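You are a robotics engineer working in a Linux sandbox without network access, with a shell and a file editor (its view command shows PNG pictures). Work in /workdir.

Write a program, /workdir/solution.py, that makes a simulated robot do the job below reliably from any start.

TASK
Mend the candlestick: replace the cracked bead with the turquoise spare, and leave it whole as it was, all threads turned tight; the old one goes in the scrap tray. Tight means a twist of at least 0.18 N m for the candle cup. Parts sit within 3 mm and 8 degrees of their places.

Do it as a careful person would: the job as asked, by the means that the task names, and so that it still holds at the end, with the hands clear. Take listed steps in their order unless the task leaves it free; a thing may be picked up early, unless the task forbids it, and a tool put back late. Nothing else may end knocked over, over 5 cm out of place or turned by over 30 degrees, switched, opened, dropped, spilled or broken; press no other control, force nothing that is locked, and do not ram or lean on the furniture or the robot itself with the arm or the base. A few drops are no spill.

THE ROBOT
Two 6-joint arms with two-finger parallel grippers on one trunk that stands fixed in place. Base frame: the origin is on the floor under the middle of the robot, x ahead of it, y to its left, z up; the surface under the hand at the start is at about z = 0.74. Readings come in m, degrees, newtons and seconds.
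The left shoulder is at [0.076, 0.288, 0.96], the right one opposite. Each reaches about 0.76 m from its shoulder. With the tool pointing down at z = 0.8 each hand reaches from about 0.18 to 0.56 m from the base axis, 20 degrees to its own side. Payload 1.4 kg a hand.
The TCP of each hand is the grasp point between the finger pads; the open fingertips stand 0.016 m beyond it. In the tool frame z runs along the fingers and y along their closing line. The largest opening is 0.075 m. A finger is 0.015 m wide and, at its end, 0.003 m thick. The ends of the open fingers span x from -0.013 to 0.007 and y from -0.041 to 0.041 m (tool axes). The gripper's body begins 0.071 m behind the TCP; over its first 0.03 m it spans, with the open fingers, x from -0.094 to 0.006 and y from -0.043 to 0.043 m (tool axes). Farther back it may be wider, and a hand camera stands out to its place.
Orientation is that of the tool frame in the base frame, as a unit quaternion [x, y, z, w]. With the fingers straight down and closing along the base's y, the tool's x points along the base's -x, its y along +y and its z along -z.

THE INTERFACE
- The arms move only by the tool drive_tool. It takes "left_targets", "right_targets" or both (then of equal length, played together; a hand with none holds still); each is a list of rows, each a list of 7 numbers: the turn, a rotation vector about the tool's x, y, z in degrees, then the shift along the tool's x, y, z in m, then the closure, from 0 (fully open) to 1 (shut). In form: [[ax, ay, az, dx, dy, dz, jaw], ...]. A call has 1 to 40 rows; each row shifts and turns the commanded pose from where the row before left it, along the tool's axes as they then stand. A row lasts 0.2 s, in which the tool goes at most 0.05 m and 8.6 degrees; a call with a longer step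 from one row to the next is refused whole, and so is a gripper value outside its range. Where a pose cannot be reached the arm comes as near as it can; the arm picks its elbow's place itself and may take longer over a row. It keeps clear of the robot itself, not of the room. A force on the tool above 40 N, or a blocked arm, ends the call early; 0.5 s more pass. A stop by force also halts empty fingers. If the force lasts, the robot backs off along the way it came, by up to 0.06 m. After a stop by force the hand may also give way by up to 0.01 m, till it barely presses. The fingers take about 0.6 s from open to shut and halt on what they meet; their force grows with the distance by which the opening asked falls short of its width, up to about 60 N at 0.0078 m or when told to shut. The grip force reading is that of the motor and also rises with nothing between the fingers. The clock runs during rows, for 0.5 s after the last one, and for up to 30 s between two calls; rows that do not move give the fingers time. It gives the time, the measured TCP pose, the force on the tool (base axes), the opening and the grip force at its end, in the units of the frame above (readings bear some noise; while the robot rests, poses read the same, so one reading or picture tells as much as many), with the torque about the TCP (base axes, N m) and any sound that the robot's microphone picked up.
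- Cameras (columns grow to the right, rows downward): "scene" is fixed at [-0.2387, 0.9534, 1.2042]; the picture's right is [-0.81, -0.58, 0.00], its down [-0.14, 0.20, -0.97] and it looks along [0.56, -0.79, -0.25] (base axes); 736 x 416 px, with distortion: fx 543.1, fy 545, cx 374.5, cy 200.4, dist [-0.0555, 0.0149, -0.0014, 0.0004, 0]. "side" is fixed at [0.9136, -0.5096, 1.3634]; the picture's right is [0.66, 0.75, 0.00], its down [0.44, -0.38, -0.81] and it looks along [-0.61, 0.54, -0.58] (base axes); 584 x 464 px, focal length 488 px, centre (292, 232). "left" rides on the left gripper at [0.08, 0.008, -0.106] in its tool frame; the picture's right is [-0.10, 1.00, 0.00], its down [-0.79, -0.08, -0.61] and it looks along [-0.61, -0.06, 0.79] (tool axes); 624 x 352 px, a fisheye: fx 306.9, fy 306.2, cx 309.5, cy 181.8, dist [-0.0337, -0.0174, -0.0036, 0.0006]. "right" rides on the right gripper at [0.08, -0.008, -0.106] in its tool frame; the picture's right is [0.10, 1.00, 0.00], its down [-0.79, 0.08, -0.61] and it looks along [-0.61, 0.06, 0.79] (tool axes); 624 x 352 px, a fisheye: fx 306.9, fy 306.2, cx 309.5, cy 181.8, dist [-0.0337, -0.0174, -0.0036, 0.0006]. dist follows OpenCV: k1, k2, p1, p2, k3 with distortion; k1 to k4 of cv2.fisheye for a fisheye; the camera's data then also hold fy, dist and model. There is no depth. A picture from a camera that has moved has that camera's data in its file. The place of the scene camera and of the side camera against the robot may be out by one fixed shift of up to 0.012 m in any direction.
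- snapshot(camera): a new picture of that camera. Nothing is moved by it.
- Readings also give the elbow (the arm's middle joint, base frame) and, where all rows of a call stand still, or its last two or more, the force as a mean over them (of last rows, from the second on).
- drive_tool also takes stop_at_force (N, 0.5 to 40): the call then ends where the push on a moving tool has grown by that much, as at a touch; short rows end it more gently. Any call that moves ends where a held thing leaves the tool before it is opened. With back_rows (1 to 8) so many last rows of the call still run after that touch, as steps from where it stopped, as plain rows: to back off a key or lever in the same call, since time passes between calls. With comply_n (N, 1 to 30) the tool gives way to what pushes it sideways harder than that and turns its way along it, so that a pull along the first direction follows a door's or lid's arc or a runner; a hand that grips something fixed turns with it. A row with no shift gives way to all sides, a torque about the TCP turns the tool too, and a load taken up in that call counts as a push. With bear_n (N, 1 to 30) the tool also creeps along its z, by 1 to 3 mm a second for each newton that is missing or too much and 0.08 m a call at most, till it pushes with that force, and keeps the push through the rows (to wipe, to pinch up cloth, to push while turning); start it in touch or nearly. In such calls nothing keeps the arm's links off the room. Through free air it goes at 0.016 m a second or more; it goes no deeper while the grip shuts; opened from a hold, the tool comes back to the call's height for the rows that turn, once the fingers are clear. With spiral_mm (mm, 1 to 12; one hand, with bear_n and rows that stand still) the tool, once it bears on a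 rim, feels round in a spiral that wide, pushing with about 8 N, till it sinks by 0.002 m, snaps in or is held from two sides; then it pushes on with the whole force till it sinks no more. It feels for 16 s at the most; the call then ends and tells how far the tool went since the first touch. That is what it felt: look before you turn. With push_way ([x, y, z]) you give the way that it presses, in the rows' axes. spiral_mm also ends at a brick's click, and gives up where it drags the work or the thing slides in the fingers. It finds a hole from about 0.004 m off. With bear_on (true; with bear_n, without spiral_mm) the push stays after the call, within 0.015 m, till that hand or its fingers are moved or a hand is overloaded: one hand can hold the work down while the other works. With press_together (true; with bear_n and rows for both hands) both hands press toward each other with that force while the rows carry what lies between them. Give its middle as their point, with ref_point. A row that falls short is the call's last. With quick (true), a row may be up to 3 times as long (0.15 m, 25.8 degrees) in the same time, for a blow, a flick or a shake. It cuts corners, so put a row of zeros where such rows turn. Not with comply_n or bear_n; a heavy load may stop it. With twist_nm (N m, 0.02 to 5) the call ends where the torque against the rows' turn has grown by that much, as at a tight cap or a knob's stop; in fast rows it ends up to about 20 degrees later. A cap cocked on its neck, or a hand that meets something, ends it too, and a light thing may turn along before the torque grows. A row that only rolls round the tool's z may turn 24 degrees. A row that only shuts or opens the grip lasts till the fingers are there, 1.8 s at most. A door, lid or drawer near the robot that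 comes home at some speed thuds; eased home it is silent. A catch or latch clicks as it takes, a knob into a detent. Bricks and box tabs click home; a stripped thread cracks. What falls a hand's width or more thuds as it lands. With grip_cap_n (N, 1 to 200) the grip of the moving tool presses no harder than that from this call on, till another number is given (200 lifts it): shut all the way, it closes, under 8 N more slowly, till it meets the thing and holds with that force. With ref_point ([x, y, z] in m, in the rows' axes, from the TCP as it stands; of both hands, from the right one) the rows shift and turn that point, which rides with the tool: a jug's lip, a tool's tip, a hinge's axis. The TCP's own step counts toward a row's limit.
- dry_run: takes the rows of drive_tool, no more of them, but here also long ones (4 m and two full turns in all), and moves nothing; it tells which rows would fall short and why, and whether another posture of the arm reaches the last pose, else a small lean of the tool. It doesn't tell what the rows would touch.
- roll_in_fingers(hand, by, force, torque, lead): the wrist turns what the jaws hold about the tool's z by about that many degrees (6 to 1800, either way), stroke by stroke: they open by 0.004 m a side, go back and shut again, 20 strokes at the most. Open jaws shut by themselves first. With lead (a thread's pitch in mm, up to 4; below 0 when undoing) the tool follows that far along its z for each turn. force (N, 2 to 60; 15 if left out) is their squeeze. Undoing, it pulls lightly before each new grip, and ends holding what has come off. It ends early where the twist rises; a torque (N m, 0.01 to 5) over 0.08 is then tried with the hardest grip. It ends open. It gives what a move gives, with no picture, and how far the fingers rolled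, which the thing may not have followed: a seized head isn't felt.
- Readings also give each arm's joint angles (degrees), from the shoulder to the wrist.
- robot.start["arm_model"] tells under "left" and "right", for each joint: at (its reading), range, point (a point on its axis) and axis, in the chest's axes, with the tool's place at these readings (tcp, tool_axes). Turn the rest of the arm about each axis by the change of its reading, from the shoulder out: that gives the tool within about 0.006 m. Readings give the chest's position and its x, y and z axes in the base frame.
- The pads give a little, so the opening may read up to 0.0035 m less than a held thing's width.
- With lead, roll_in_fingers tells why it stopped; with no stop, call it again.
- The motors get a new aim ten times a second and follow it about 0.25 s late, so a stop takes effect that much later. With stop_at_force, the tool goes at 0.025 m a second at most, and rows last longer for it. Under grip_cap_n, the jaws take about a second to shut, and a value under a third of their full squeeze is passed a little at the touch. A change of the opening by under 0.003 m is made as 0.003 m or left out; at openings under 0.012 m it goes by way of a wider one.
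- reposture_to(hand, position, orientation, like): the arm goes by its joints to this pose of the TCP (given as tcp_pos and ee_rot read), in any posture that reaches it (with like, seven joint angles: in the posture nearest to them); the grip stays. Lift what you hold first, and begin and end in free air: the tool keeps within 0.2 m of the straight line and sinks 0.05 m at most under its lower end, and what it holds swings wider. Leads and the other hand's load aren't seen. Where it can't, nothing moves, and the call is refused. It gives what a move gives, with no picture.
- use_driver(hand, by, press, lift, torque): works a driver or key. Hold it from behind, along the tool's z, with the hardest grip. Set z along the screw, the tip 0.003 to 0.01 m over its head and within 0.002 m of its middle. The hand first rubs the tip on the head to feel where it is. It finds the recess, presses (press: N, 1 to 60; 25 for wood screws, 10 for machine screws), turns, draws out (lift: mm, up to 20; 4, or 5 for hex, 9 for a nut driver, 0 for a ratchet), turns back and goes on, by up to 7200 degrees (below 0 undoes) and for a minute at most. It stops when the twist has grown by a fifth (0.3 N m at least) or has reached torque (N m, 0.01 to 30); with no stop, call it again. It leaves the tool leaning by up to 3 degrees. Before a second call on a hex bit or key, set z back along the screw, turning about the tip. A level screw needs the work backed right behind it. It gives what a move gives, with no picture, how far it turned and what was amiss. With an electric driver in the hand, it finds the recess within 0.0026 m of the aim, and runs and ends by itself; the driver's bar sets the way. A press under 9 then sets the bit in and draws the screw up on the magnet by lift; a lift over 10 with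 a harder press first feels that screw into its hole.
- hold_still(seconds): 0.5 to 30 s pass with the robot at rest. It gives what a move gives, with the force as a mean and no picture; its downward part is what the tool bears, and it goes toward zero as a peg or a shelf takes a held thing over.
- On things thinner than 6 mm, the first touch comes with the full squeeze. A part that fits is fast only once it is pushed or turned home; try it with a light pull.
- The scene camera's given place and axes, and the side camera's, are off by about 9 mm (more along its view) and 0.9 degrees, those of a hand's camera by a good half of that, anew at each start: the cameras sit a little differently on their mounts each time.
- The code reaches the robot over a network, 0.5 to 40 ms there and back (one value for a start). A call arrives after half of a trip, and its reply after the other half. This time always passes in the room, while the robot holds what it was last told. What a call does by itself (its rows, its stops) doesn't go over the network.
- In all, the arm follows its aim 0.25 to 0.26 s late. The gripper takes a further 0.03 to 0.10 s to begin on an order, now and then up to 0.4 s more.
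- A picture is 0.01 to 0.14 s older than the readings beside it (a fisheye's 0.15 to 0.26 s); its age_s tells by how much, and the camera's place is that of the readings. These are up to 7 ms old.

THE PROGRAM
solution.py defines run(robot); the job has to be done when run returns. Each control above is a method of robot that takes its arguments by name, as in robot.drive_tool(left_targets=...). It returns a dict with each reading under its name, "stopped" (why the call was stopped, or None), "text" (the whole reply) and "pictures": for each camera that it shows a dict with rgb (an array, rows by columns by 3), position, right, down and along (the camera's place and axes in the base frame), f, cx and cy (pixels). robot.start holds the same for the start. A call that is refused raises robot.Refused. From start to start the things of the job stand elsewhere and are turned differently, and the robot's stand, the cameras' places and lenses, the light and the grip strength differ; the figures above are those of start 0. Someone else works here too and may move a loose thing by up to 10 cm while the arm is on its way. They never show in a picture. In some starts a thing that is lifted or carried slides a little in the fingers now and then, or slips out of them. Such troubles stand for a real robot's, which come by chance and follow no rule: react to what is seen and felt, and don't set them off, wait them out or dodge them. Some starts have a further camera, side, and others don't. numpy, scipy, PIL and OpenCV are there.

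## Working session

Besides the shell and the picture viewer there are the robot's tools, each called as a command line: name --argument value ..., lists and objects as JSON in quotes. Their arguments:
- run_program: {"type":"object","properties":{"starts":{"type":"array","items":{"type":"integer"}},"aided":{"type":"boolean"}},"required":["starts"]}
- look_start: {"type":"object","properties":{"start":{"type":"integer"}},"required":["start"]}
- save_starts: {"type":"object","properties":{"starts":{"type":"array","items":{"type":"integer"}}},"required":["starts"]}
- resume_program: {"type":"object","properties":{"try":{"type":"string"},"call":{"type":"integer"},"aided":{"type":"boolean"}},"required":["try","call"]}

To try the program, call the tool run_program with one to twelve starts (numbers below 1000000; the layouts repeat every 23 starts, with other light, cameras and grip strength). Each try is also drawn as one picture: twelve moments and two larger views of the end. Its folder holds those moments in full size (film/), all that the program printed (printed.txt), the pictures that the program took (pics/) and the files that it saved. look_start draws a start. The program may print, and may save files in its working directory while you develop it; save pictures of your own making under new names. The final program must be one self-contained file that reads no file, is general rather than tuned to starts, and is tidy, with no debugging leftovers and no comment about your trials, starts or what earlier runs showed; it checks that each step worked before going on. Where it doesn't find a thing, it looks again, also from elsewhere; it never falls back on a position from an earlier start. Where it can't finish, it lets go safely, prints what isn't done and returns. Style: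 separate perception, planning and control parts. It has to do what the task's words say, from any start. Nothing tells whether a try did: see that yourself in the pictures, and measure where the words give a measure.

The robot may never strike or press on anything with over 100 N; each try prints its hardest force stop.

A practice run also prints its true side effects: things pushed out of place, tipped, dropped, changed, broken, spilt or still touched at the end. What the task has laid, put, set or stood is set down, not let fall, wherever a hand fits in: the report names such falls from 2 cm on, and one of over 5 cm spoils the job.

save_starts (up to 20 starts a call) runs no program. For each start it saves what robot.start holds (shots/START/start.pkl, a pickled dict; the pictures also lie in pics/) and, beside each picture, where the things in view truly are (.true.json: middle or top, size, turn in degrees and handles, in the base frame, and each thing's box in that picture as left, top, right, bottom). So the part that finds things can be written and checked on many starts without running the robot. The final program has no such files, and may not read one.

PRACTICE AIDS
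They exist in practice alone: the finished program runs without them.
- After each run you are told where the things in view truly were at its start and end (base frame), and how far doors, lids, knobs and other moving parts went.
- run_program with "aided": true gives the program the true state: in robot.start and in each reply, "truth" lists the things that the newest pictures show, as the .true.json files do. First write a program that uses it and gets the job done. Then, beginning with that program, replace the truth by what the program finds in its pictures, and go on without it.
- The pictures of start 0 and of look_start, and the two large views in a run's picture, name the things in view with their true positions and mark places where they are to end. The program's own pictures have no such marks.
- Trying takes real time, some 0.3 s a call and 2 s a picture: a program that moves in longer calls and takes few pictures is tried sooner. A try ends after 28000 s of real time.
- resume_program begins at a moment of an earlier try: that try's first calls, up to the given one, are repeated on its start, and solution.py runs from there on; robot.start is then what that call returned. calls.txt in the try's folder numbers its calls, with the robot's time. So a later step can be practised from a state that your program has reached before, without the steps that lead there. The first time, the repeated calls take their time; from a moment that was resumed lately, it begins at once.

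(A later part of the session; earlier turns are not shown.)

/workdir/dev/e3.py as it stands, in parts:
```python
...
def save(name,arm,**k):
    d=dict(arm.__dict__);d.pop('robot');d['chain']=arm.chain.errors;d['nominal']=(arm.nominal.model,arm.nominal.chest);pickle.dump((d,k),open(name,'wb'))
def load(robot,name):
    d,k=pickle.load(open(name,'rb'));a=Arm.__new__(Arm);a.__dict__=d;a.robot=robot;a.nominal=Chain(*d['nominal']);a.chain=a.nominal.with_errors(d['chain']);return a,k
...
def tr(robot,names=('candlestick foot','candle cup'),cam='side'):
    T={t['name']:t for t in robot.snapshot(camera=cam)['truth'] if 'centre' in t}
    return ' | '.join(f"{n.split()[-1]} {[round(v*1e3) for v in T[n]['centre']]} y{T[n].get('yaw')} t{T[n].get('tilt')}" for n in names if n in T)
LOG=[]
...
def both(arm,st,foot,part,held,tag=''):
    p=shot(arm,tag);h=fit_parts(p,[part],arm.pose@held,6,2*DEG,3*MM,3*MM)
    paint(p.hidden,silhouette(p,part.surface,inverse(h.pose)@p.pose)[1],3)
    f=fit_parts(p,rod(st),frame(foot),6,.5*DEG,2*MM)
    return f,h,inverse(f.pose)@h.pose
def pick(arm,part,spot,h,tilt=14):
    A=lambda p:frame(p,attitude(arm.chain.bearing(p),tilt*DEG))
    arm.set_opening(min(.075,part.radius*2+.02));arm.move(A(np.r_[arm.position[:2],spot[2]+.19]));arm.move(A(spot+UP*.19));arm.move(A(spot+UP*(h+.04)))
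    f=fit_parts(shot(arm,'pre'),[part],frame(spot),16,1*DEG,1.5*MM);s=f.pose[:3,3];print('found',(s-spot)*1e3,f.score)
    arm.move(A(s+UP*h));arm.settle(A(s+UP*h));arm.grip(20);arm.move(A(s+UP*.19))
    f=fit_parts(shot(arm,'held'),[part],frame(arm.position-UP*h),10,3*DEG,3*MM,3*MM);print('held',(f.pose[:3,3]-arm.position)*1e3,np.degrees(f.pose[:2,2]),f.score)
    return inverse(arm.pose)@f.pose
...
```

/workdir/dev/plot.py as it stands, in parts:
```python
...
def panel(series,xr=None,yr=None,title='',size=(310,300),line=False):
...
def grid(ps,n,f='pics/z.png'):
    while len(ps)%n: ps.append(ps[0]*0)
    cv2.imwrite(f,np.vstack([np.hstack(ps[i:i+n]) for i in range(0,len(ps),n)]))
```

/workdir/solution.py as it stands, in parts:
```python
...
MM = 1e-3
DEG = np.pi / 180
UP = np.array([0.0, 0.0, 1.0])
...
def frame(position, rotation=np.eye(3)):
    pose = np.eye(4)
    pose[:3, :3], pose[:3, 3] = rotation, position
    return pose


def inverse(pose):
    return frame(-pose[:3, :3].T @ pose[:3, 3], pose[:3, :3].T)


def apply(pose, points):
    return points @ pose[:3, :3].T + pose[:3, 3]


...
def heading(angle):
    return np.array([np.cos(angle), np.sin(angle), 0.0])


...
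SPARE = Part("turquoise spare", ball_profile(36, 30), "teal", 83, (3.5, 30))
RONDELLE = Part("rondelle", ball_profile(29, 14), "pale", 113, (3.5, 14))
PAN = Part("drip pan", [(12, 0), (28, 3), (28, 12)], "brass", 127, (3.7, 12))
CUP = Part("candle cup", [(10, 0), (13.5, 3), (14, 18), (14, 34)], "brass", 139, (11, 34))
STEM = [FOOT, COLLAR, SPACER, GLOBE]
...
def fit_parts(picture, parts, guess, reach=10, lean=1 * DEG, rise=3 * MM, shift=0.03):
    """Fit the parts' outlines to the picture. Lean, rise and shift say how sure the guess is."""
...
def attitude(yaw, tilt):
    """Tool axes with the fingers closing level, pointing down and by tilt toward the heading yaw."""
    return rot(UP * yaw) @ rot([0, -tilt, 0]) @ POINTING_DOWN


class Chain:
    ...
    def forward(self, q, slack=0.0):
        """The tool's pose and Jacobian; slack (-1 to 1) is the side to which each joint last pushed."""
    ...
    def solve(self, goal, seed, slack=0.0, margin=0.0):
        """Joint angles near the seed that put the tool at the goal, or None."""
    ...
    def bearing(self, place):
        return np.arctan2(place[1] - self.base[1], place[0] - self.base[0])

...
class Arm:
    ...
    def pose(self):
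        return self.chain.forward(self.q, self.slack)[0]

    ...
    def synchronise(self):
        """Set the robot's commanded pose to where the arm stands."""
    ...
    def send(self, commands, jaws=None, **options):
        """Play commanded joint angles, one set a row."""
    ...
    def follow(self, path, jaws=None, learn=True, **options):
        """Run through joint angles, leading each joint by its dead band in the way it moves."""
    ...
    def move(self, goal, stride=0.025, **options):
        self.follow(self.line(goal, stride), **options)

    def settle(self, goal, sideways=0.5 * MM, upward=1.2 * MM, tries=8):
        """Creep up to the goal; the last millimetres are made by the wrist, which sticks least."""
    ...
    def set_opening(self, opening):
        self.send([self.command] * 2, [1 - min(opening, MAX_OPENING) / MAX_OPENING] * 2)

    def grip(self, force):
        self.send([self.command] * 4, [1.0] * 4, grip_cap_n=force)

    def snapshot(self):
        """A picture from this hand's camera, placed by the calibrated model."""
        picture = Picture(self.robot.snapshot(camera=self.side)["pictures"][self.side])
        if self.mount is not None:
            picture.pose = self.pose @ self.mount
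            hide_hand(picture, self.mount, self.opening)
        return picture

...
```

resume_program --try "009_start10" --call 390

```text
start 10: the program ran to its end; ended at 655 s after 48 calls; force stops 0; side effects: none; picture: runs/016_start10/film.png
truly, at the start (base frame, m): candlestick foot middle [0.474, -0.112, 0.814], turned 50.0 degrees; brass spacer middle [0.474, -0.112, 0.78], turned 50.0 degrees; lapis globe middle [0.474, -0.112, 0.804], turned 50.0 degrees; turquoise spare middle [0.382, -0.258, 0.759], turned 95.0 degrees; howlite rondelle middle [0.474, -0.112, 0.86], turned 50.0 degrees; drip pan middle [0.474, -0.112, 0.873], turned 50.0 degrees; candle cup middle [0.474, -0.112, 0.896], turned 50.0 degrees; cracked bead middle [0.474, -0.112, 0.838], turned 50.0 degrees; scrap tray top [0.391, 0.233, 0.744], turned -81.0 degrees; scrap tray middle [0.391, 0.233, 0.755], turned -81.0 degrees; malachite spare middle [0.388, -0.321, 0.756], turned 95.0 degrees; spares dish middle [0.388, -0.317, 0.746], turned -85.0 degrees; amethyst spare middle [0.394, -0.381, 0.756], turned 95.0 degrees; polishing cloth middle [0.53, 0.5, 0.758], its own corners [[0.582, 0.576, 0.741], [0.531, 0.583, 0.748], [0.507, 0.406, 0.741], [0.613, 0.486, 0.753]], 29% lying open
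truly, at the end (base frame, m): candlestick foot middle [0.473, -0.114, 0.814], turned 53.0 degrees; brass spacer middle [0.473, -0.114, 0.78], turned 54.0 degrees; lapis globe middle [0.473, -0.114, 0.804], turned 54.0 degrees; turquoise spare middle [0.382, -0.258, 0.759], turned 95.0 degrees; howlite rondelle middle [0.3, -0.183, 0.747], turned 57.0 degrees; drip pan middle [0.341, -0.025, 0.746], turned 75.0 degrees; candle cup middle [0.311, -0.105, 0.757], turned 27.0 degrees; cracked bead middle [0.394, 0.038, 0.755], turned 76.0 degrees; scrap tray top [0.391, 0.233, 0.744], turned -81.0 degrees; candlestick leaflet middle [0.693, -0.095, 0.873], turned -96.0 degrees; malachite spare middle [0.388, -0.321, 0.756], turned 95.0 degrees; spares dish middle [0.388, -0.317, 0.746], turned -85.0 degrees; scrap tray middle [0.391, 0.233, 0.755], turned -81.0 degrees; amethyst spare middle [0.394, -0.381, 0.756], turned 95.0 degrees; polishing cloth middle [0.53, 0.5, 0.758], its own corners [[0.582, 0.576, 0.741], [0.531, 0.583, 0.748], [0.507, 0.406, 0.741], [0.613, 0.486, 0.753]], 29% lying open
```

```bash
cd /workdir; python3 - <<'EOF'
import pickle,numpy as np,sys
sys.path.insert(0,'dev');from plot import *
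D=pickle.load(open('runs/016_start10/d.pkl','rb'));P=[]
for j,sl in((3,slice(0,90)),(4,slice(0,90)),(1,slice(90,130))):
    i,qb,q,c,qa=[np.array([d[k] for d in D[sl]]) for k in range(5)];qb,q,c,qa=[np.degrees(a[:,j]) for a in(qb,q,c,qa)]
    P.append(panel([((q-qb)[i%3==k],(qa-qb)[i%3==k]) for k in range(3)],(-1,1) if j==1 else(-.5,.5),(-1,1) if j==1 else(-.6,.6),f'j{j} moved vs want'));print(j,np.std(qa-q))
grid(P,3)
print(np.round(np.degrees(np.std([d[4]-d[1] for d in D[:90]],0)),3),np.round(np.degrees(np.std([d[4]-d[1] for d in D[90:]],0)),3))
print(np.round(np.degrees([d[4]-d[1] for d in D[90:110]]),2))
EOF
```

```text
3 0.17346629848599845
4 0.12947263764675726Traceback (most recent call last):
  File "<stdin>", line 5, in <module>
IndexError: too many indices for array: array is 1-dimensional, but 2 were indexed
```

View /workdir/pics/z.png

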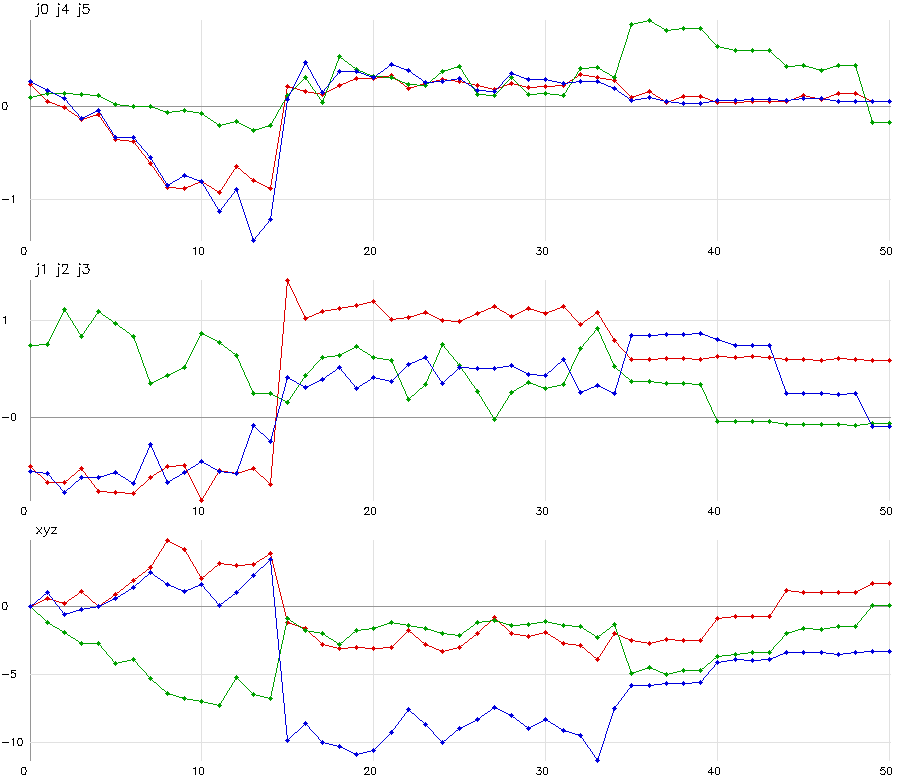

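```bash
cd /workdir; python3 - <<'EOF'
import pickle,numpy as np
np.set_printoptions(precision=2,suppress=True,linewidth=200)
D=pickle.load(open('runs/016_start10/d.pkl','rb'))
for d in D[:46]: print(d[0],np.degrees(d[2]-d[1])[3:5],np.degrees(d[4]-d[1]),np.degrees(d[4]-D[0][1])[:3])
EOF
```

```text
0 [ 0.24 -0.09] [ 0.06 -0.01  0.17  0.37 -0.05  0.03] [ 0.06 -0.01  0.17]
1 [0.16 0.38] [ 0.    0.02 -0.16  0.45  0.25 -0.05] [0.06 0.01 0.01]
2 [-0.26  0.35] [ 0.05 -0.06  0.22 -0.5   0.55  0.03] [ 0.11 -0.05  0.23]
3 [-0.17 -0.16] [-0.05  0.06 -0.1  -0.01 -0.09 -0.02] [0.06 0.01 0.13]
4 [-0.09 -0.12] [-0.07 -0.06  0.11 -0.1  -0.01 -0.03] [-0.01 -0.05  0.23]
5 [-0.35  0.23] [-0.1   0.05  0.22 -0.36  0.07  0.  ] [-0.11  0.    0.45]
6 [-0.43 -0.26] [ 0.09  0.01  0.16 -0.51  0.09  0.03] [-0.02  0.01  0.61]
7 [ 0.1  -0.08] [-0.03  0.01  0.2  -0.01 -0.18 -0.  ] [-0.05  0.03  0.82]
8 [0.36 0.42] [-0.01  0.01 -0.09  0.59  0.39  0.03] [-0.06  0.04  0.73]
9 [-0.25 -0.06] [-0.04 -0.04  0.03 -0.34 -0.03 -0.02] [-0.1  -0.    0.76]
10 [-0.39 -0.14] [ 0.03 -0.    0.01 -0.28 -0.05  0.01] [-0.07 -0.01  0.78]
11 [ 0.24 -0.35] [ 0.03 -0.01 -0.01  0.28 -0.21 -0.07] [-0.04 -0.02  0.77]
12 [ 0.37 -0.36] [-0.01  0.04 -0.03  0.37 -0.1   0.06] [-0.05  0.02  0.73]
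13 [-0.37 -0.06] [-0.06 -0.04 -0.07 -0.19 -0.03 -0.03] [-0.11 -0.02  0.66]
14 [ 0.39 -0.23] [ 0.03 -0.01 -0.13  0.55 -0.16  0.03] [-0.08 -0.03  0.54]
15 [-0.03 -0.33] [-0.05 -0.01 -0.01 -0.11 -0.45 -0.  ] [-0.13 -0.04  0.52]
16 [-0.15  0.3 ] [ 0.06 -0.03  0.17 -0.42  0.08  0.01] [-0.07 -0.08  0.7 ]
17 [ 0.43 -0.23] [-0.07  0.04  0.03  0.53 -0.23 -0.04] [-0.13 -0.03  0.73]
18 [0.21 0.04] [-0.    0.02 -0.03  0.34  0.01 -0.  ] [-0.13 -0.02  0.7 ]
19 [-0.42 -0.4 ] [ 0.16  0.02  0.52 -0.88 -0.35  0.03] [ 0.03 -0.    1.22]
20 [ 0.13 -0.12] [-0.1  -0.05  0.26  0.2  -0.2  -0.02] [-0.07 -0.05  1.48]
21 [0.06 0.1 ] [ 0.03 -0.   -0.03  0.27  0.1   0.  ] [-0.04 -0.05  1.45]
22 [0.16 0.11] [-0.09  0.    0.27  0.18  0.04  0.01] [-0.14 -0.05  1.72]
23 [-0.03 -0.21] [-0.02 -0.    0.11 -0.11 -0.31 -0.04] [-0.15 -0.06  1.83]
24 [-0.3   0.33] [ 0.12  0.03 -0.06 -0.37  0.48  0.02] [-0.03 -0.03  1.76]
25 [0.21 0.3 ] [-0.01 -0.03  0.07  0.27  0.13 -0.  ] [-0.04 -0.06  1.83]
26 [ 0.17 -0.11] [-0.08  0.02  0.2   0.18 -0.32 -0.01] [-0.12 -0.03  2.04]
27 [-0.13  0.06] [-0.   -0.03  0.08 -0.47  0.02  0.04] [-0.12 -0.07  2.11]
28 [0.35 0.08] [-0.02  0.06  0.09  0.49  0.07 -0.06] [-0.15 -0.01  2.2 ]
29 [0.21 0.22] [ 0.11 -0.03  0.2   0.39  0.14  0.05] [-0.03 -0.04  2.41]
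30 [-0.38  0.18] [-0.05 -0.02 -0.   -0.19  0.18 -0.03] [-0.09 -0.06  2.4 ]
31 [-0.18  0.12] [ 0.06  0.02  0.01 -0.01  0.07  0.02] [-0.03 -0.04  2.41]
32 [-0.16  0.27] [ 0.05 -0.01 -0.12 -0.42  0.16  0.  ] [ 0.02 -0.05  2.3 ]
33 [ 0.36 -0.35] [-0.08 -0.05  0.33  0.05 -0.26 -0.02] [-0.06 -0.09  2.63]
34 [-0.42 -0.24] [-0.08  0.04  0.29 -0.62 -0.07  0.01] [-0.14 -0.06  2.92]
35 [0.24 0.09] [0.03 0.02 0.3  0.08 0.11 0.02] [-0.11 -0.03  3.22]
36 [-0.36  0.35] [ 0.06  0.   -0.   -0.29  0.42 -0.  ] [-0.06 -0.03  3.22]
37 [-0.09 -0.2 ] [-0.01 -0.03 -0.16  0.04 -0.3   0.  ] [-0.06 -0.06  3.06]
38 [-0.39  0.19] [-0.14  0.01  0.08 -0.22 -0.01 -0.01] [-0.21 -0.05  3.14]
39 [0.38 0.44] [0.07 0.01 0.09 0.58 0.49 0.07] [-0.14 -0.04  3.23]
40 [-0.32 -0.16] [ 0.11 -0.    0.02 -0.3  -0.02 -0.06] [-0.03 -0.04  3.25]
41 [ 0.43 -0.45] [-0.11  0.    0.4   0.31 -0.29  0.08] [-0.14 -0.04  3.64]
42 [ 0.18 -0.19] [ 0.05 -0.02  0.07  0.39 -0.15 -0.  ] [-0.09 -0.06  3.71]
43 [-0.24  0.24] [-0.04  0.03  0.21 -0.31  0.05 -0.08] [-0.13 -0.03  3.93]
44 [-0.15  0.22] [-0.01  0.01  0.03 -0.38 -0.02  0.03] [-0.14 -0.02  3.96]
45 [0.41 0.16] [-0.01 -0.02  0.05  0.49  0.04  0.  ] [-0.15 -0.04  4.01]
```

```bash
cd /workdir; cat >> dev/e3.py <<'EOF'
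def reset(arm):
    arm.sag=DEG*np.array([0,.15,.15,0,0,0]);arm.band=DEG*np.array([.25,.85,.5,.42,.36,.35]);arm.synchronise()
def nudge(arm,e,js):
    J=arm.chain.forward(arm.q,arm.slack)[1];q=arm.q.copy()
    if js==[1]: q[1]+=e[2]/J[2,1];n=int(abs(e[2])/.002)+1;arm.follow([arm.q+(q-arm.q)*(k+1)/n for k in range(n)],learn=False)
    else: q[3:5]+=np.linalg.solve(J[:2,3:5],e[:2]);arm.follow([q],learn=False)
def align(arm,st,foot,part,held,off,gap,tilt=14):
    G=frame(foot+UP*(.148+gap)+off,np.eye(3));T=frame([0,0,0],attitude(arm.chain.bearing(foot),tilt*DEG))
    T[:3,3]=G[:3,3]-T[:3,:3]@held[:3,3];T[2,3]+=.003;arm.move(T)
    for i in range(14):
        f,h,r=both(arm,st,foot,part,held);e=np.r_[0,0,.148+gap]+off-r[:3,3]
        if abs(e[2])>1.6*MM: nudge(arm,e,[1])
        elif np.linalg.norm(e[:2])>.5*MM: nudge(arm,e,[3,4])
        else: break
    print('aligned',i,(r[:3,3]-UP*.148)*1e3,end=' ')
EOF
sed -i 's/arm.settle(A(s+UP\*h));arm.grip(20)/arm.settle(A(s+UP*h));arm.grip(45)/' dev/e3.py
cat > dev/e4.py <<'EOF'
def run(robot):
    arm,k=load(robot,'/workdir/runs/009_start10/a.pkl');foot=k['foot'];spots=k['spots'];b=arm.chain.bearing(foot);reset(arm)
    held=pick(arm,SPARE,np.array([.368,-.256,foot[2]+.004]),.019)
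    arm.move(frame(foot+UP*.19,attitude(b,14*DEG)))
    for gap,r_,a in[(.012,0,0)]*8+[(.003,0,0)]*2+[(.003,1.5,a) for a in(0,90,180,270)]+[(.003,2.5,a) for a in(0,90,180,270)]:
        off=heading(b+a*DEG)*r_*MM;print(r_,a,end=' ')
        align(arm,STEM,foot,SPARE,held,off,gap);T0=arm.pose
        nudge(arm,-UP*.008,[1])
        f,h,r=both(arm,STEM,foot,SPARE,held,f'in {r_} {a}');print('->',(r[:3,3]-UP*.148)*1e3,(arm.position-T0[:3,3])*1e3,tr(robot,['turquoise spare'],'right')[-4:])
        nudge(arm,UP*.012,[1])
    pickle.dump(LOG,open('log.pkl','wb'))
    save('a.pkl',arm,foot=foot,spots=spots,held=held);print(np.degrees(arm.band),np.degrees(arm.sag))
EOF
cat src/*.py dev/e3.py dev/e4.py > solution.py
```

```text
(no output)
```

resume_program --try "009_start10" --call 390 --aided true

```text
start 10: the program ran to its end; ended at 812 s after 275 calls; force stops 0; side effects: stem bead is still touched; picture: runs/017_start10/film.png
truly, at the start (base frame, m): candlestick foot middle [0.474, -0.112, 0.814], turned 50.0 degrees; brass spacer middle [0.474, -0.112, 0.78], turned 50.0 degrees; lapis globe middle [0.474, -0.112, 0.804], turned 50.0 degrees; turquoise spare middle [0.382, -0.258, 0.759], turned 95.0 degrees; howlite rondelle middle [0.474, -0.112, 0.86], turned 50.0 degrees; drip pan middle [0.474, -0.112, 0.873], turned 50.0 degrees; candle cup middle [0.474, -0.112, 0.896], turned 50.0 degrees; cracked bead middle [0.474, -0.112, 0.838], turned 50.0 degrees; scrap tray top [0.391, 0.233, 0.744], turned -81.0 degrees; scrap tray middle [0.391, 0.233, 0.755], turned -81.0 degrees; malachite spare middle [0.388, -0.321, 0.756], turned 95.0 degrees; spares dish middle [0.388, -0.317, 0.746], turned -85.0 degrees; amethyst spare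 middle [0.394, -0.381, 0.756], turned 95.0 degrees; polishing cloth middle [0.53, 0.5, 0.758], its own corners [[0.582, 0.576, 0.741], [0.531, 0.583, 0.748], [0.507, 0.406, 0.741], [0.613, 0.486, 0.753]], 29% lying open
truly, at the end (base frame, m): candlestick foot middle [0.473, -0.114, 0.814], turned 53.0 degrees; brass spacer middle [0.473, -0.114, 0.78], turned 54.0 degrees; lapis globe middle [0.473, -0.114, 0.804], turned 54.0 degrees; turquoise spare middle [0.475, -0.114, 0.91], turned 112.0 degrees; howlite rondelle middle [0.3, -0.183, 0.747], turned 57.0 degrees; drip pan middle [0.341, -0.025, 0.746], turned 75.0 degrees; candle cup middle [0.311, -0.105, 0.757], turned 27.0 degrees; cracked bead middle [0.394, 0.038, 0.755], turned 76.0 degrees; scrap tray top [0.391, 0.233, 0.744], turned -81.0 degrees; candlestick leaflet middle [0.693, -0.095, 0.873], turned -96.0 degrees; malachite spare middle [0.388, -0.321, 0.756], turned 95.0 degrees; spares dish middle [0.388, -0.317, 0.746], turned -85.0 degrees; scrap tray middle [0.391, 0.233, 0.755], turned -81.0 degrees; amethyst spare middle [0.394, -0.381, 0.756], turned 95.0 degrees; polishing cloth middle [0.53, 0.5, 0.758], its own corners [[0.582, 0.576, 0.741], [0.531, 0.583, 0.748], [0.507, 0.406, 0.741], [0.613, 0.486, 0.753]], 29% lying open
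found [ 0.01  0.43 -0.63] 0.8693175318867269
held [  0.7    0.42 -18.67] [0.02 0.04] 0.4569734646172463
0 0 aligned 1 [ 0.11  0.07 10.63] -> [-1.17 -0.81  0.28] [ -0.52  -0.32 -10.43] 0 t2
0 0 aligned 3 [ 0.41  0.29 10.99] -> [-0.76 -0.4   0.02] [ -0.75  -0.5  -11.08] 0 t2
0 0 aligned 7 [ 0.02  0.04 10.67] -> [-1.56 -0.75  1.48] [-0.92 -0.47 -9.16] 0 t2
0 0 aligned 4 [ 0.05  0.34 12.85] -> [-1.13 -0.1   3.5 ] [-0.35 -0.16 -9.87] 0 t2
0 0 aligned 0 [ 0.03 -0.09 11.97] -> [-1.42 -0.81  2.74] [-0.52 -0.66 -9.01] 0 t2
0 0 aligned 3 [-0.25 -0.15 11.99] -> [-0.79 -0.41  4.58] [-0.38 -0.37 -7.46] 0 t1
0 0 aligned 2 [ 0.34  0.09 11.73] -> [-0.62 -0.51 -0.57] [ -0.14  -0.11 -12.  ] 0 t2
0 0 aligned 3 [ 0.03  0.09 12.56] -> [-1.18 -0.26  2.12] [ -0.82  -0.45 -10.48] 0 t2
0 0 aligned 4 [-0.   -0.34  3.06] -> [-0.9  -0.7  -5.33] [ 0.15 -0.17 -8.14] 0 t2
0 0 aligned 13 [0.42 0.19 1.38] -> [-1.12 -0.33 -8.75] [ -1.29  -0.77 -10.41] 0 t3
1.5 0 aligned 7 [1.53 0.87 3.8 ] -> [-0.24  0.11 -5.46] [-0.92 -0.6  -9.12] 0 t2
1.5 90 aligned 1 [-0.59  1.28  3.26] -> [-1.04  0.51 -4.94] [-0.57 -0.33 -8.36] 0 t2
1.5 180 aligned 4 [-1.41 -0.55  3.42] -> [-1.27 -0.51 -5.21] [ 0.38  0.1  -8.45] 0 t2
1.5 270 aligned 2 [ 0.68 -1.84  3.75] -> [ 0.47 -1.53 -1.35] [ 0.08  0.05 -4.91] 0 t2
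2.5 0 aligned 4 [2.28 1.11 3.01] -> [-0.46 -0.29 -7.18] [-2.08 -0.86 -9.78] 0 t3
2.5 90 aligned 3 [-0.75  1.91  4.22] -> [-0.69  1.28 -1.46] [ 0.06 -0.2  -5.52] 0 t1
2.5 180 aligned 5 [-2.59 -1.05  2.37] -> [-1.22 -0.6  -4.68] [ 0.91  0.61 -7.35] 0 t1
2.5 270 aligned 8 [ 1.04 -2.    3.94] -> [-0.54 -0.99 -3.61] [-0.57  0.88 -7.44] 0 t2
[0.26 1.21 0.43 0.36 0.44 0.31] [-0.04  0.24  0.25  0.   -0.05 -0.01]
```

```bash
cd /workdir; head -9 runs/017_start10/printed.txt; tail -1 runs/017_start10/calls.txt
```

```text
found [ 0.01  0.43 -0.63] 0.8693175318867269
held [  0.7    0.42 -18.67] [0.02 0.04] 0.4569734646172463
0 0 aligned 1 [ 0.11  0.07 10.63] -> [-1.17 -0.81  0.28] [ -0.52  -0.32 -10.43] 0 t2
0 0 aligned 3 [ 0.41  0.29 10.99] -> [-0.76 -0.4   0.02] [ -0.75  -0.5  -11.08] 0 t2
0 0 aligned 7 [ 0.02  0.04 10.67] -> [-1.56 -0.75  1.48] [-0.92 -0.47 -9.16] 0 t2
0 0 aligned 4 [ 0.05  0.34 12.85] -> [-1.13 -0.1   3.5 ] [-0.35 -0.16 -9.87] 0 t2
0 0 aligned 0 [ 0.03 -0.09 11.97] -> [-1.42 -0.81  2.74] [-0.52 -0.66 -9.01] 0 t2
0 0 aligned 3 [-0.25 -0.15 11.99] -> [-0.79 -0.41  4.58] [-0.38 -0.37 -7.46] 0 t1
0 0 aligned 2 [ 0.34  0.09 11.73] -> [-0.62 -0.51 -0.57] [ -0.14  -0.11 -12.  ] 0 t2
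665 811.6 s drive_tool
```

```bash
cd /workdir
cat > dev/e4.py <<'EOF'
def run(robot):
    arm,k=load(robot,'/workdir/runs/017_start10/a.pkl');foot=k['foot'];spots=k['spots'];held=k['held'];b=arm.chain.bearing(foot)
    st=list(STEM)
    for part,spot,h,name in zip([SPARE,RONDELLE,PAN,CUP],[None,spots[2],spots[1],spots[0]],[.019,.018,.018,.023],['turquoise spare','howlite rondelle','drip pan','candle cup']):
        if spot is not None:
            held=pick(arm,part,spot,h);arm.move(frame(foot+UP*.19,attitude(b,14*DEG)))
        align(arm,st,foot,part,held,heading(b)*.0005,.003)
        nudge(arm,-UP*.007,[1])
        f,h_,r=both(arm,st,foot,part,held,f'in {name}');print('->',(r[:3,3]-UP*.148)*1e3,np.degrees(r[:2,2]),tr(robot,[name],'right'))
        if part is CUP: break
        T=frame([0,0,0],attitude(b,14*DEG));T[:3,3]=foot+UP*(part.seat)-T[:3,:3]@held[:3,3];arm.move(T,stride=.005,learn=False)
        f,h_,r=both(arm,st,foot,part,held,f'seat {name}');print('seat',(r[:3,3]-UP*part.seat)*1e3,tr(robot,[name,'candlestick foot'],'right'))
        arm.set_opening(part.radius*2+.018);T[2,3]=foot[2]+.19;arm.move(T);st.append(part)
    pickle.dump(LOG,open('log.pkl','wb'))
    save('a.pkl',arm,foot=foot,spots=spots,held=held)
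EOF
cat src/*.py dev/e3.py dev/e4.py > solution.py
```

```text
(no output)
```

resume_program --try "017_start10" --call 665 --aided true

```text
start 10: the program ran to its end; ended at 952 s after 133 calls; force stops 0; side effects: candle cup is still touched; picture: runs/018_start10/film.png
truly, at the start (base frame, m): candlestick foot middle [0.474, -0.112, 0.814], turned 50.0 degrees; brass spacer middle [0.474, -0.112, 0.78], turned 50.0 degrees; lapis globe middle [0.474, -0.112, 0.804], turned 50.0 degrees; turquoise spare middle [0.382, -0.258, 0.759], turned 95.0 degrees; howlite rondelle middle [0.474, -0.112, 0.86], turned 50.0 degrees; drip pan middle [0.474, -0.112, 0.873], turned 50.0 degrees; candle cup middle [0.474, -0.112, 0.896], turned 50.0 degrees; cracked bead middle [0.474, -0.112, 0.838], turned 50.0 degrees; scrap tray top [0.391, 0.233, 0.744], turned -81.0 degrees; scrap tray middle [0.391, 0.233, 0.755], turned -81.0 degrees; malachite spare middle [0.388, -0.321, 0.756], turned 95.0 degrees; spares dish middle [0.388, -0.317, 0.746], turned -85.0 degrees; amethyst spare middle [0.394, -0.381, 0.756], turned 95.0 degrees; polishing cloth middle [0.53, 0.5, 0.758], its own corners [[0.582, 0.576, 0.741], [0.531, 0.583, 0.748], [0.507, 0.406, 0.741], [0.613, 0.486, 0.753]], 29% lying open
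truly, at the end (base frame, m): candlestick foot middle [0.474, -0.113, 0.814], turned 53.0 degrees; brass spacer middle [0.475, -0.113, 0.78], turned 54.0 degrees; lapis globe middle [0.475, -0.113, 0.805], turned 54.0 degrees; turquoise spare middle [0.475, -0.113, 0.838], turned 112.0 degrees; howlite rondelle middle [0.474, -0.114, 0.86], turned 53.0 degrees; drip pan middle [0.475, -0.114, 0.873], turned 53.0 degrees; candle cup middle [0.474, -0.113, 0.902], turned 12.0 degrees; cracked bead middle [0.394, 0.038, 0.755], turned 76.0 degrees; scrap tray top [0.391, 0.233, 0.744], turned -81.0 degrees; candlestick leaflet middle [0.693, -0.095, 0.873], turned -96.0 degrees; malachite spare middle [0.388, -0.321, 0.756], turned 95.0 degrees; spares dish middle [0.388, -0.317, 0.746], turned -85.0 degrees; scrap tray middle [0.391, 0.233, 0.755], turned -81.0 degrees; amethyst spare middle [0.394, -0.381, 0.756], turned 95.0 degrees; polishing cloth middle [0.53, 0.5, 0.758], its own corners [[0.582, 0.576, 0.741], [0.531, 0.583, 0.748], [0.507, 0.406, 0.741], [0.613, 0.486, 0.753]], 29% lying open
aligned 9 [0.45 0.27 3.22] -> [-1.69 -0.56 -6.42] [ 1.02 -0.01] spare [473, -114, 896] y112.0 t2
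seat [-0.14 -0.98  0.67] spare [473, -114, 838] y111.0 t0 | foot [473, -114, 814] y53.0 t0
found [-4.19 -0.88 -0.43] 0.5247062414560876
held [  1.41   0.89 -20.08] [0.83 0.8 ] 0.8090717613697052
aligned 3 [0.82 0.3  4.4 ] -> [ 0.18  0.4  -3.65] [2.53 1.65] rondelle [473, -114, 892] y54.0 t1
seat [ 0.63 -0.32 -0.35] rondelle [473, -115, 860] y54.0 t0 | foot [473, -114, 814] y53.0 t0
found [-1.21 -2.31  0.22] 0.7865368852512442
held [  0.34   0.73 -18.27] [-0.64 -0.66] 0.912
aligned 13 [0.57 0.24 0.64] -> [ 0.09  0.43 -6.17] [ 0.1  -0.44] pan [473, -115, 888] y55.0 t1
seat [ 0.33 -0.06  0.69] pan [473, -115, 873] y55.0 t0 | foot [473, -114, 814] y53.0 t0
found [-3.5  -1.65  0.51] 0.9364150771323372
held [  0.57   0.81 -24.66] [-1.19 -1.78] 0.9755015565891458
aligned 3 [0.76 0.01 2.8 ] -> [-1.11  0.12 -2.71] [-1.22 -1.05] cup [474, -113, 902] y12.0 t0
```

```bash
cd /workdir; tail -1 runs/018_start10/calls.txt; cat > dev/e4.py <<'EOF'
def run(robot):
    arm,k=load(robot,'/workdir/runs/018_start10/a.pkl');foot=k['foot'];held=k['held'];b=arm.chain.bearing(foot)
    ST=STEM+[SPARE,RONDELLE,PAN]
    def rep(s): print(s,(arm.position-foot)*1e3,'F',arm.force,'Tz',arm.torque[2],tr(robot))
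    G=lambda yaw,dz=0: frame(foot+UP*(.139+.024+dz),attitude(b+yaw*DEG,14*DEG))
    dz=.006
    def gap():
        p=arm.snapshot();f=fit_parts(p,ST,frame(foot),6,.4*DEG,2.5*MM);c=fit_parts(p,[CUP],f.pose@frame(UP*(.139+dz)),8,.3*DEG,5*MM,.3*MM)
        g=(inverse(f.pose)@c.pose)[2,3]-.139;foot[:2]+=.5*(apply(f.pose,UP*.15)-foot)[:2]
        print('gap',round(g*1e3,2),end=' ');return g
    arm.grip(20);arm.move(G(-60,dz-.001),learn=False);rep('first')
    for i in range(22):
        arm.set_opening(.045);dz=gap()
        if dz<.0001: break
        arm.move(G(60,dz));arm.settle(G(60,dz),.7*MM,1.5*MM,4);arm.grip(20)
        arm.move(G(-60,dz-.001),learn=False);rep(i)
    save('a.pkl',arm,foot=foot,held=held)
EOF
cat src/*.py dev/e3.py dev/e4.py > solution.py
```

```text
798 952.4 s snapshot
```

resume_program --try "018_start10" --call 798 --aided true

```text
start 10: the program ran to its end; ended at 1221 s after 131 calls; force stops 0; side effects: none; picture: runs/019_start10/film.png
truly, at the start (base frame, m): candlestick foot middle [0.474, -0.112, 0.814], turned 50.0 degrees; brass spacer middle [0.474, -0.112, 0.78], turned 50.0 degrees; lapis globe middle [0.474, -0.112, 0.804], turned 50.0 degrees; turquoise spare middle [0.382, -0.258, 0.759], turned 95.0 degrees; howlite rondelle middle [0.474, -0.112, 0.86], turned 50.0 degrees; drip pan middle [0.474, -0.112, 0.873], turned 50.0 degrees; candle cup middle [0.474, -0.112, 0.896], turned 50.0 degrees; cracked bead middle [0.474, -0.112, 0.838], turned 50.0 degrees; scrap tray top [0.391, 0.233, 0.744], turned -81.0 degrees; scrap tray middle [0.391, 0.233, 0.755], turned -81.0 degrees; malachite spare middle [0.388, -0.321, 0.756], turned 95.0 degrees; spares dish middle [0.388, -0.317, 0.746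], turned -85.0 degrees; amethyst spare middle [0.394, -0.381, 0.756], turned 95.0 degrees; polishing cloth middle [0.53, 0.5, 0.758], its own corners [[0.582, 0.576, 0.741], [0.531, 0.583, 0.748], [0.507, 0.406, 0.741], [0.613, 0.486, 0.753]], 29% lying open
truly, at the end (base frame, m): candlestick foot middle [0.474, -0.112, 0.814], turned 52.0 degrees; brass spacer middle [0.475, -0.112, 0.78], turned 52.0 degrees; lapis globe middle [0.475, -0.112, 0.804], turned 52.0 degrees; turquoise spare middle [0.475, -0.112, 0.838], turned 111.0 degrees; howlite rondelle middle [0.475, -0.112, 0.86], turned 53.0 degrees; drip pan middle [0.475, -0.112, 0.873], turned 54.0 degrees; candle cup middle [0.474, -0.112, 0.897], turned -48.0 degrees; cracked bead middle [0.394, 0.038, 0.755], turned 76.0 degrees; scrap tray top [0.391, 0.233, 0.744], turned -81.0 degrees; candlestick leaflet middle [0.693, -0.095, 0.873], turned -96.0 degrees; malachite spare middle [0.388, -0.321, 0.756], turned 95.0 degrees; spares dish middle [0.388, -0.317, 0.746], turned -85.0 degrees; scrap tray middle [0.391, 0.233, 0.755], turned -81.0 degrees; amethyst spare middle [0.394, -0.381, 0.756], turned 95.0 degrees; polishing cloth middle [0.53, 0.5, 0.758], its own corners [[0.582, 0.576, 0.741], [0.531, 0.583, 0.748], [0.507, 0.406, 0.741], [0.613, 0.486, 0.753]], 29% lying open
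first [ -0.14   1.03 172.22] F [2.  1.1 2. ] Tz 0.09 foot [474, -113, 814] y53.0 t0 | cup [474, -113, 902] y-48.0 t0
gap 5.92 0 [ -1.99   0.83 169.07] F [-7.1 -3.4  0.3] Tz 0.03 foot [474, -113, 814] y53.0 t0 | cup [474, -113, 901] y-168.0 t0
gap 5.58 1 [ -2.05   1.44 168.32] F [ 2.5  2.4 -0.7] Tz 0.02 foot [474, -113, 814] y53.0 t0 | cup [474, -113, 901] y72.0 t0
gap 4.98 2 [ -0.94  -0.06 168.97] F [-5.4 -3.1  0.1] Tz 0.02 foot [474, -113, 814] y53.0 t0 | cup [474, -113, 901] y-48.0 t0
gap 3.97 3 [ -1.23  -0.13 169.25] F [-5.7 -2.8  0.2] Tz 0.02 foot [474, -113, 814] y53.0 t0 | cup [474, -113, 900] y-168.0 t0
gap 3.48 4 [ -1.02   0.25 167.92] F [1.  0.8 1.4] Tz -0.03 foot [474, -113, 814] y53.0 t0 | cup [474, -113, 900] y71.0 t0
gap 3.29 5 [ -1.47   0.19 165.15] F [-4.1 -1.4  0.3] Tz 0.07 foot [474, -112, 814] y53.0 t0 | cup [474, -112, 900] y-48.0 t0
gap 2.9 6 [ -0.99   0.46 166.  ] F [4.8 2.4 3.2] Tz -0.02 foot [474, -112, 814] y52.0 t0 | cup [474, -112, 899] y-168.0 t0
gap 2.61 7 [ -1.09  -0.39 166.11] F [-6.4 -3.6  0.7] Tz 0.04 foot [474, -112, 814] y52.0 t0 | cup [474, -112, 899] y72.0 t0
gap 2.16 8 [ -1.53   0.33 166.56] F [5.5 2.1 1.5] Tz 0.05 foot [474, -112, 814] y52.0 t0 | cup [474, -112, 899] y-48.0 t0
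gap 1.93 9 [ -1.74   0.16 164.77] F [-6.3 -4.1  0.1] Tz 0.02 foot [474, -112, 814] y52.0 t0 | cup [474, -112, 898] y-167.0 t0
gap 1.64 10 [ -1.91   0.12 164.93] F [-4.3 -2.3 -0.8] Tz 0.05 foot [474, -112, 814] y52.0 t0 | cup [474, -112, 898] y72.0 t0
gap 1.25 11 [ -1.89  -0.1  164.05] F [-9.4 -4.5 -0.1] Tz 0.04 foot [474, -112, 814] y52.0 t0 | cup [474, -112, 898] y-48.0 t0
gap 0.94 12 [ -0.8   -0.33 162.75] F [2.6 1.7 0.4] Tz -0.03 foot [474, -112, 814] y52.0 t0 | cup [474, -112, 897] y-168.0 t0
gap 0.58 13 [ -1.05  -0.08 164.58] F [-2.8 -1.1  0.3] Tz 0.06 foot [474, -112, 814] y52.0 t0 | cup [474, -112, 897] y72.0 t0
gap 0.26 14 [ -1.06  -0.6  161.23] F [ 1.3 -0.2  0.3] Tz -0.01 foot [474, -112, 814] y52.0 t0 | cup [474, -112, 897] y-48.0 t0
gap 0.0
```

```bash
cd /workdir
tail -1 runs/019_start10/calls.txt; cat > dev/e4.py <<'EOF'
def run(robot):
    arm,k=load(robot,'/workdir/runs/019_start10/a.pkl');foot=k['foot'];held=k['held'];b=arm.chain.bearing(foot)
    ST=STEM+[SPARE,RONDELLE,PAN]
    def yaws():
        T={t['name']:t for t in robot.snapshot(camera='side')['truth'] if 'centre' in t}
        return [T[n]['yaw'] for n in('candlestick foot','turquoise spare','drip pan','candle cup')]
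    G=lambda yaw,dz=0: frame(foot+UP*(.139+.024+dz),attitude(b+yaw*DEG,14*DEG))
    def gap():
        p=arm.snapshot();f=fit_parts(p,ST,frame(foot),6,.4*DEG,2.5*MM);c=fit_parts(p,[CUP],f.pose@frame(UP*(.139)),8,.3*DEG,5*MM,.3*MM)
        g=(inverse(f.pose)@c.pose)[2,3]-.139;foot[:2]+=.5*(apply(f.pose,UP*.15)-foot)[:2]
        print('gap',round(g*1e3,2));return g
    y0=yaws()[0]
    for i in range(5):
        arm.set_opening(.045);gap()
        arm.move(G(60));arm.settle(G(60),.7*MM,1.5*MM,4);arm.grip(45)
        for y in range(45,-61,-15):
            arm.move(G(y),learn=False);Y=yaws();a=np.degrees(np.arctan2(*arm.pose[[1,0],1])-b)-90
            print(y,round(a,1),'Tz',arm.torque[2],'Fz',arm.force[2],Y)
            if abs(Y[0]-y0)>14: break
        else: continue
        break
    arm.set_opening(.045);gap();print(yaws())
    save('a.pkl',arm,foot=foot,held=held)
EOF
cat src/*.py dev/e3.py dev/e4.py > solution.py
```

```text
929 1220.7 s snapshot
```

resume_program --try "019_start10" --call 929 --aided true

```text
start 10: the program ran to its end; ended at 1292 s after 65 calls; force stops 0; side effects: none; picture: runs/020_start10/film.png
truly, at the start (base frame, m): candlestick foot middle [0.474, -0.112, 0.814], turned 50.0 degrees; brass spacer middle [0.474, -0.112, 0.78], turned 50.0 degrees; lapis globe middle [0.474, -0.112, 0.804], turned 50.0 degrees; turquoise spare middle [0.382, -0.258, 0.759], turned 95.0 degrees; howlite rondelle middle [0.474, -0.112, 0.86], turned 50.0 degrees; drip pan middle [0.474, -0.112, 0.873], turned 50.0 degrees; candle cup middle [0.474, -0.112, 0.896], turned 50.0 degrees; cracked bead middle [0.474, -0.112, 0.838], turned 50.0 degrees; scrap tray top [0.391, 0.233, 0.744], turned -81.0 degrees; scrap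 tray middle [0.391, 0.233, 0.755], turned -81.0 degrees; malachite spare middle [0.388, -0.321, 0.756], turned 95.0 degrees; spares dish middle [0.388, -0.317, 0.746], turned -85.0 degrees; amethyst spare middle [0.394, -0.381, 0.756], turned 95.0 degrees; polishing cloth middle [0.53, 0.5, 0.758], its own corners [[0.582, 0.576, 0.741], [0.531, 0.583, 0.748], [0.507, 0.406, 0.741], [0.613, 0.486, 0.753]], 29% lying open
truly, at the end (base frame, m): candlestick foot middle [0.476, -0.11, 0.814], turned 32.0 degrees; brass spacer middle [0.477, -0.11, 0.78], turned 33.0 degrees; lapis globe middle [0.477, -0.11, 0.804], turned 33.0 degrees; turquoise spare middle [0.477, -0.11, 0.838], turned 91.0 degrees; howlite rondelle middle [0.477, -0.11, 0.86], turned 33.0 degrees; drip pan middle [0.477, -0.11, 0.873], turned 33.0 degrees; candle cup middle [0.476, -0.11, 0.896], turned -17.0 degrees; cracked bead middle [0.394, 0.038, 0.755], turned 76.0 degrees; scrap tray top [0.391, 0.233, 0.744], turned -81.0 degrees; candlestick leaflet middle [0.693, -0.095, 0.873], turned -96.0 degrees; malachite spare middle [0.388, -0.321, 0.756], turned 95.0 degrees; spares dish middle [0.388, -0.317, 0.746], turned -85.0 degrees; scrap tray middle [0.391, 0.233, 0.755], turned -81.0 degrees; amethyst spare middle [0.394, -0.381, 0.756], turned 95.0 degrees; polishing cloth middle [0.53, 0.5, 0.758], its own corners [[0.582, 0.576, 0.741], [0.531, 0.583, 0.748], [0.507, 0.406, 0.741], [0.613, 0.486, 0.753]], 29% lying open
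gap -0.02
45 45.1 Tz 0.05 Fz -0.4 [52.0, 111.0, 54.0, -63.0]
30 30.3 Tz 0.06 Fz 1.1 [52.0, 111.0, 54.0, -78.0]
15 15.6 Tz 0.06 Fz -0.8 [52.0, 111.0, 54.0, -93.0]
0 0.4 Tz -0.01 Fz 0.6 [52.0, 111.0, 54.0, -108.0]
-15 -14.7 Tz 0.05 Fz 0.6 [52.0, 111.0, 54.0, -123.0]
-30 -29.7 Tz 0.08 Fz -0.2 [52.0, 111.0, 53.0, -138.0]
-45 -44.7 Tz 0.08 Fz 0.4 [52.0, 111.0, 53.0, -153.0]
-60 -59.8 Tz 0.02 Fz 0.7 [52.0, 111.0, 53.0, -168.0]
gap -0.33
45 45.3 Tz 0.09 Fz 0.0 [52.0, 110.0, 53.0, 177.0]
30 30.2 Tz 0.01 Fz -1.5 [51.0, 110.0, 53.0, 161.0]
15 15.4 Tz 0.06 Fz 0.9 [51.0, 110.0, 53.0, 146.0]
0 0.3 Tz 0.06 Fz -0.6 [51.0, 110.0, 53.0, 131.0]
-15 -14.5 Tz 0.03 Fz -0.6 [51.0, 110.0, 53.0, 116.0]
-30 -29.8 Tz 0.06 Fz -0.2 [51.0, 110.0, 53.0, 101.0]
-45 -44.8 Tz 0.04 Fz 0.3 [51.0, 110.0, 52.0, 86.0]
-60 -59.7 Tz 0.09 Fz -1.5 [51.0, 109.0, 52.0, 71.0]
gap -0.77
45 45.3 Tz 0.05 Fz 1.5 [51.0, 109.0, 52.0, 56.0]
30 30.4 Tz 0.04 Fz 1.0 [49.0, 107.0, 50.0, 41.0]
15 15.6 Tz 0.02 Fz -0.4 [47.0, 106.0, 49.0, 27.0]
0 0.9 Tz 0.09 Fz 0.8 [47.0, 105.0, 48.0, 12.0]
-15 -13.4 Tz 0.23 Fz 2.8 [47.0, 105.0, 48.0, -2.0]
-30 -28.9 Tz 0.16 Fz 1.2 [32.0, 91.0, 33.0, -17.0]
gap -0.57
[32.0, 91.0, 33.0, -17.0]
```

```bash
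cd /workdir
tail -1 runs/020_start10/calls.txt; cat > dev/e4.py <<'EOF'
def run(robot):
    arm,k=load(robot,'/workdir/runs/020_start10/a.pkl');foot=k['foot'];b=arm.chain.bearing(foot)
    ST=STEM+[SPARE,RONDELLE,PAN];KP=np.array([80,80,80,10,10,10.]);D=[]
    def yaws():
        T={t['name']:t for t in robot.snapshot(camera='side')['truth'] if 'centre' in t}
        return [T[n]['yaw'] for n in('candlestick foot','candle cup')],T['candle cup']['centre'],T['candle cup']['tilt']
    f=fit_parts(arm.snapshot(),ST,frame(foot),6,.4*DEG,2.5*MM);foot[:2]=apply(f.pose,UP*.15)[:2]
    G=lambda yaw,dz=0: frame(foot+UP*(.139+.024+dz),attitude(b+yaw*DEG,14*DEG))
    arm.move(G(15));arm.settle(G(15),.7*MM,1.5*MM,4);arm.grip(45);q0=arm.q.copy();P0=arm.pose
    J=arm.nominal.forward(q0)[1]
    def go(N,T):
        c=q0-arm.sag+J.T@np.array([0,0,-N,0,0,-T])/KP
        arm.send(list(np.linspace(arm.command,c,4)[1:])+[c]*3)
        tau=arm.nominal.forward(arm.q)[1].T@np.r_[arm.force,arm.torque];D.append((c-arm.q,tau))
        print(N,T,'dq',np.degrees(arm.q-q0),'F',arm.force,'T',arm.torque,yaws())
    for N in(5,10,15,20): go(N,0)
    for T in(.1,.2,.3,.4,.5,.6,.8,1,1.3): go(20,T)
    go(20,0);go(0,0)
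    A,B=map(np.array,zip(*D));print([np.polyfit(A[:,j],B[:,j],1) for j in range(6)])
    arm.set_opening(.045);print(yaws())
    save('a.pkl',arm,foot=foot)
EOF
cat src/*.py dev/e3.py dev/e4.py > solution.py
```

```text
994 1292.2 s snapshot
```

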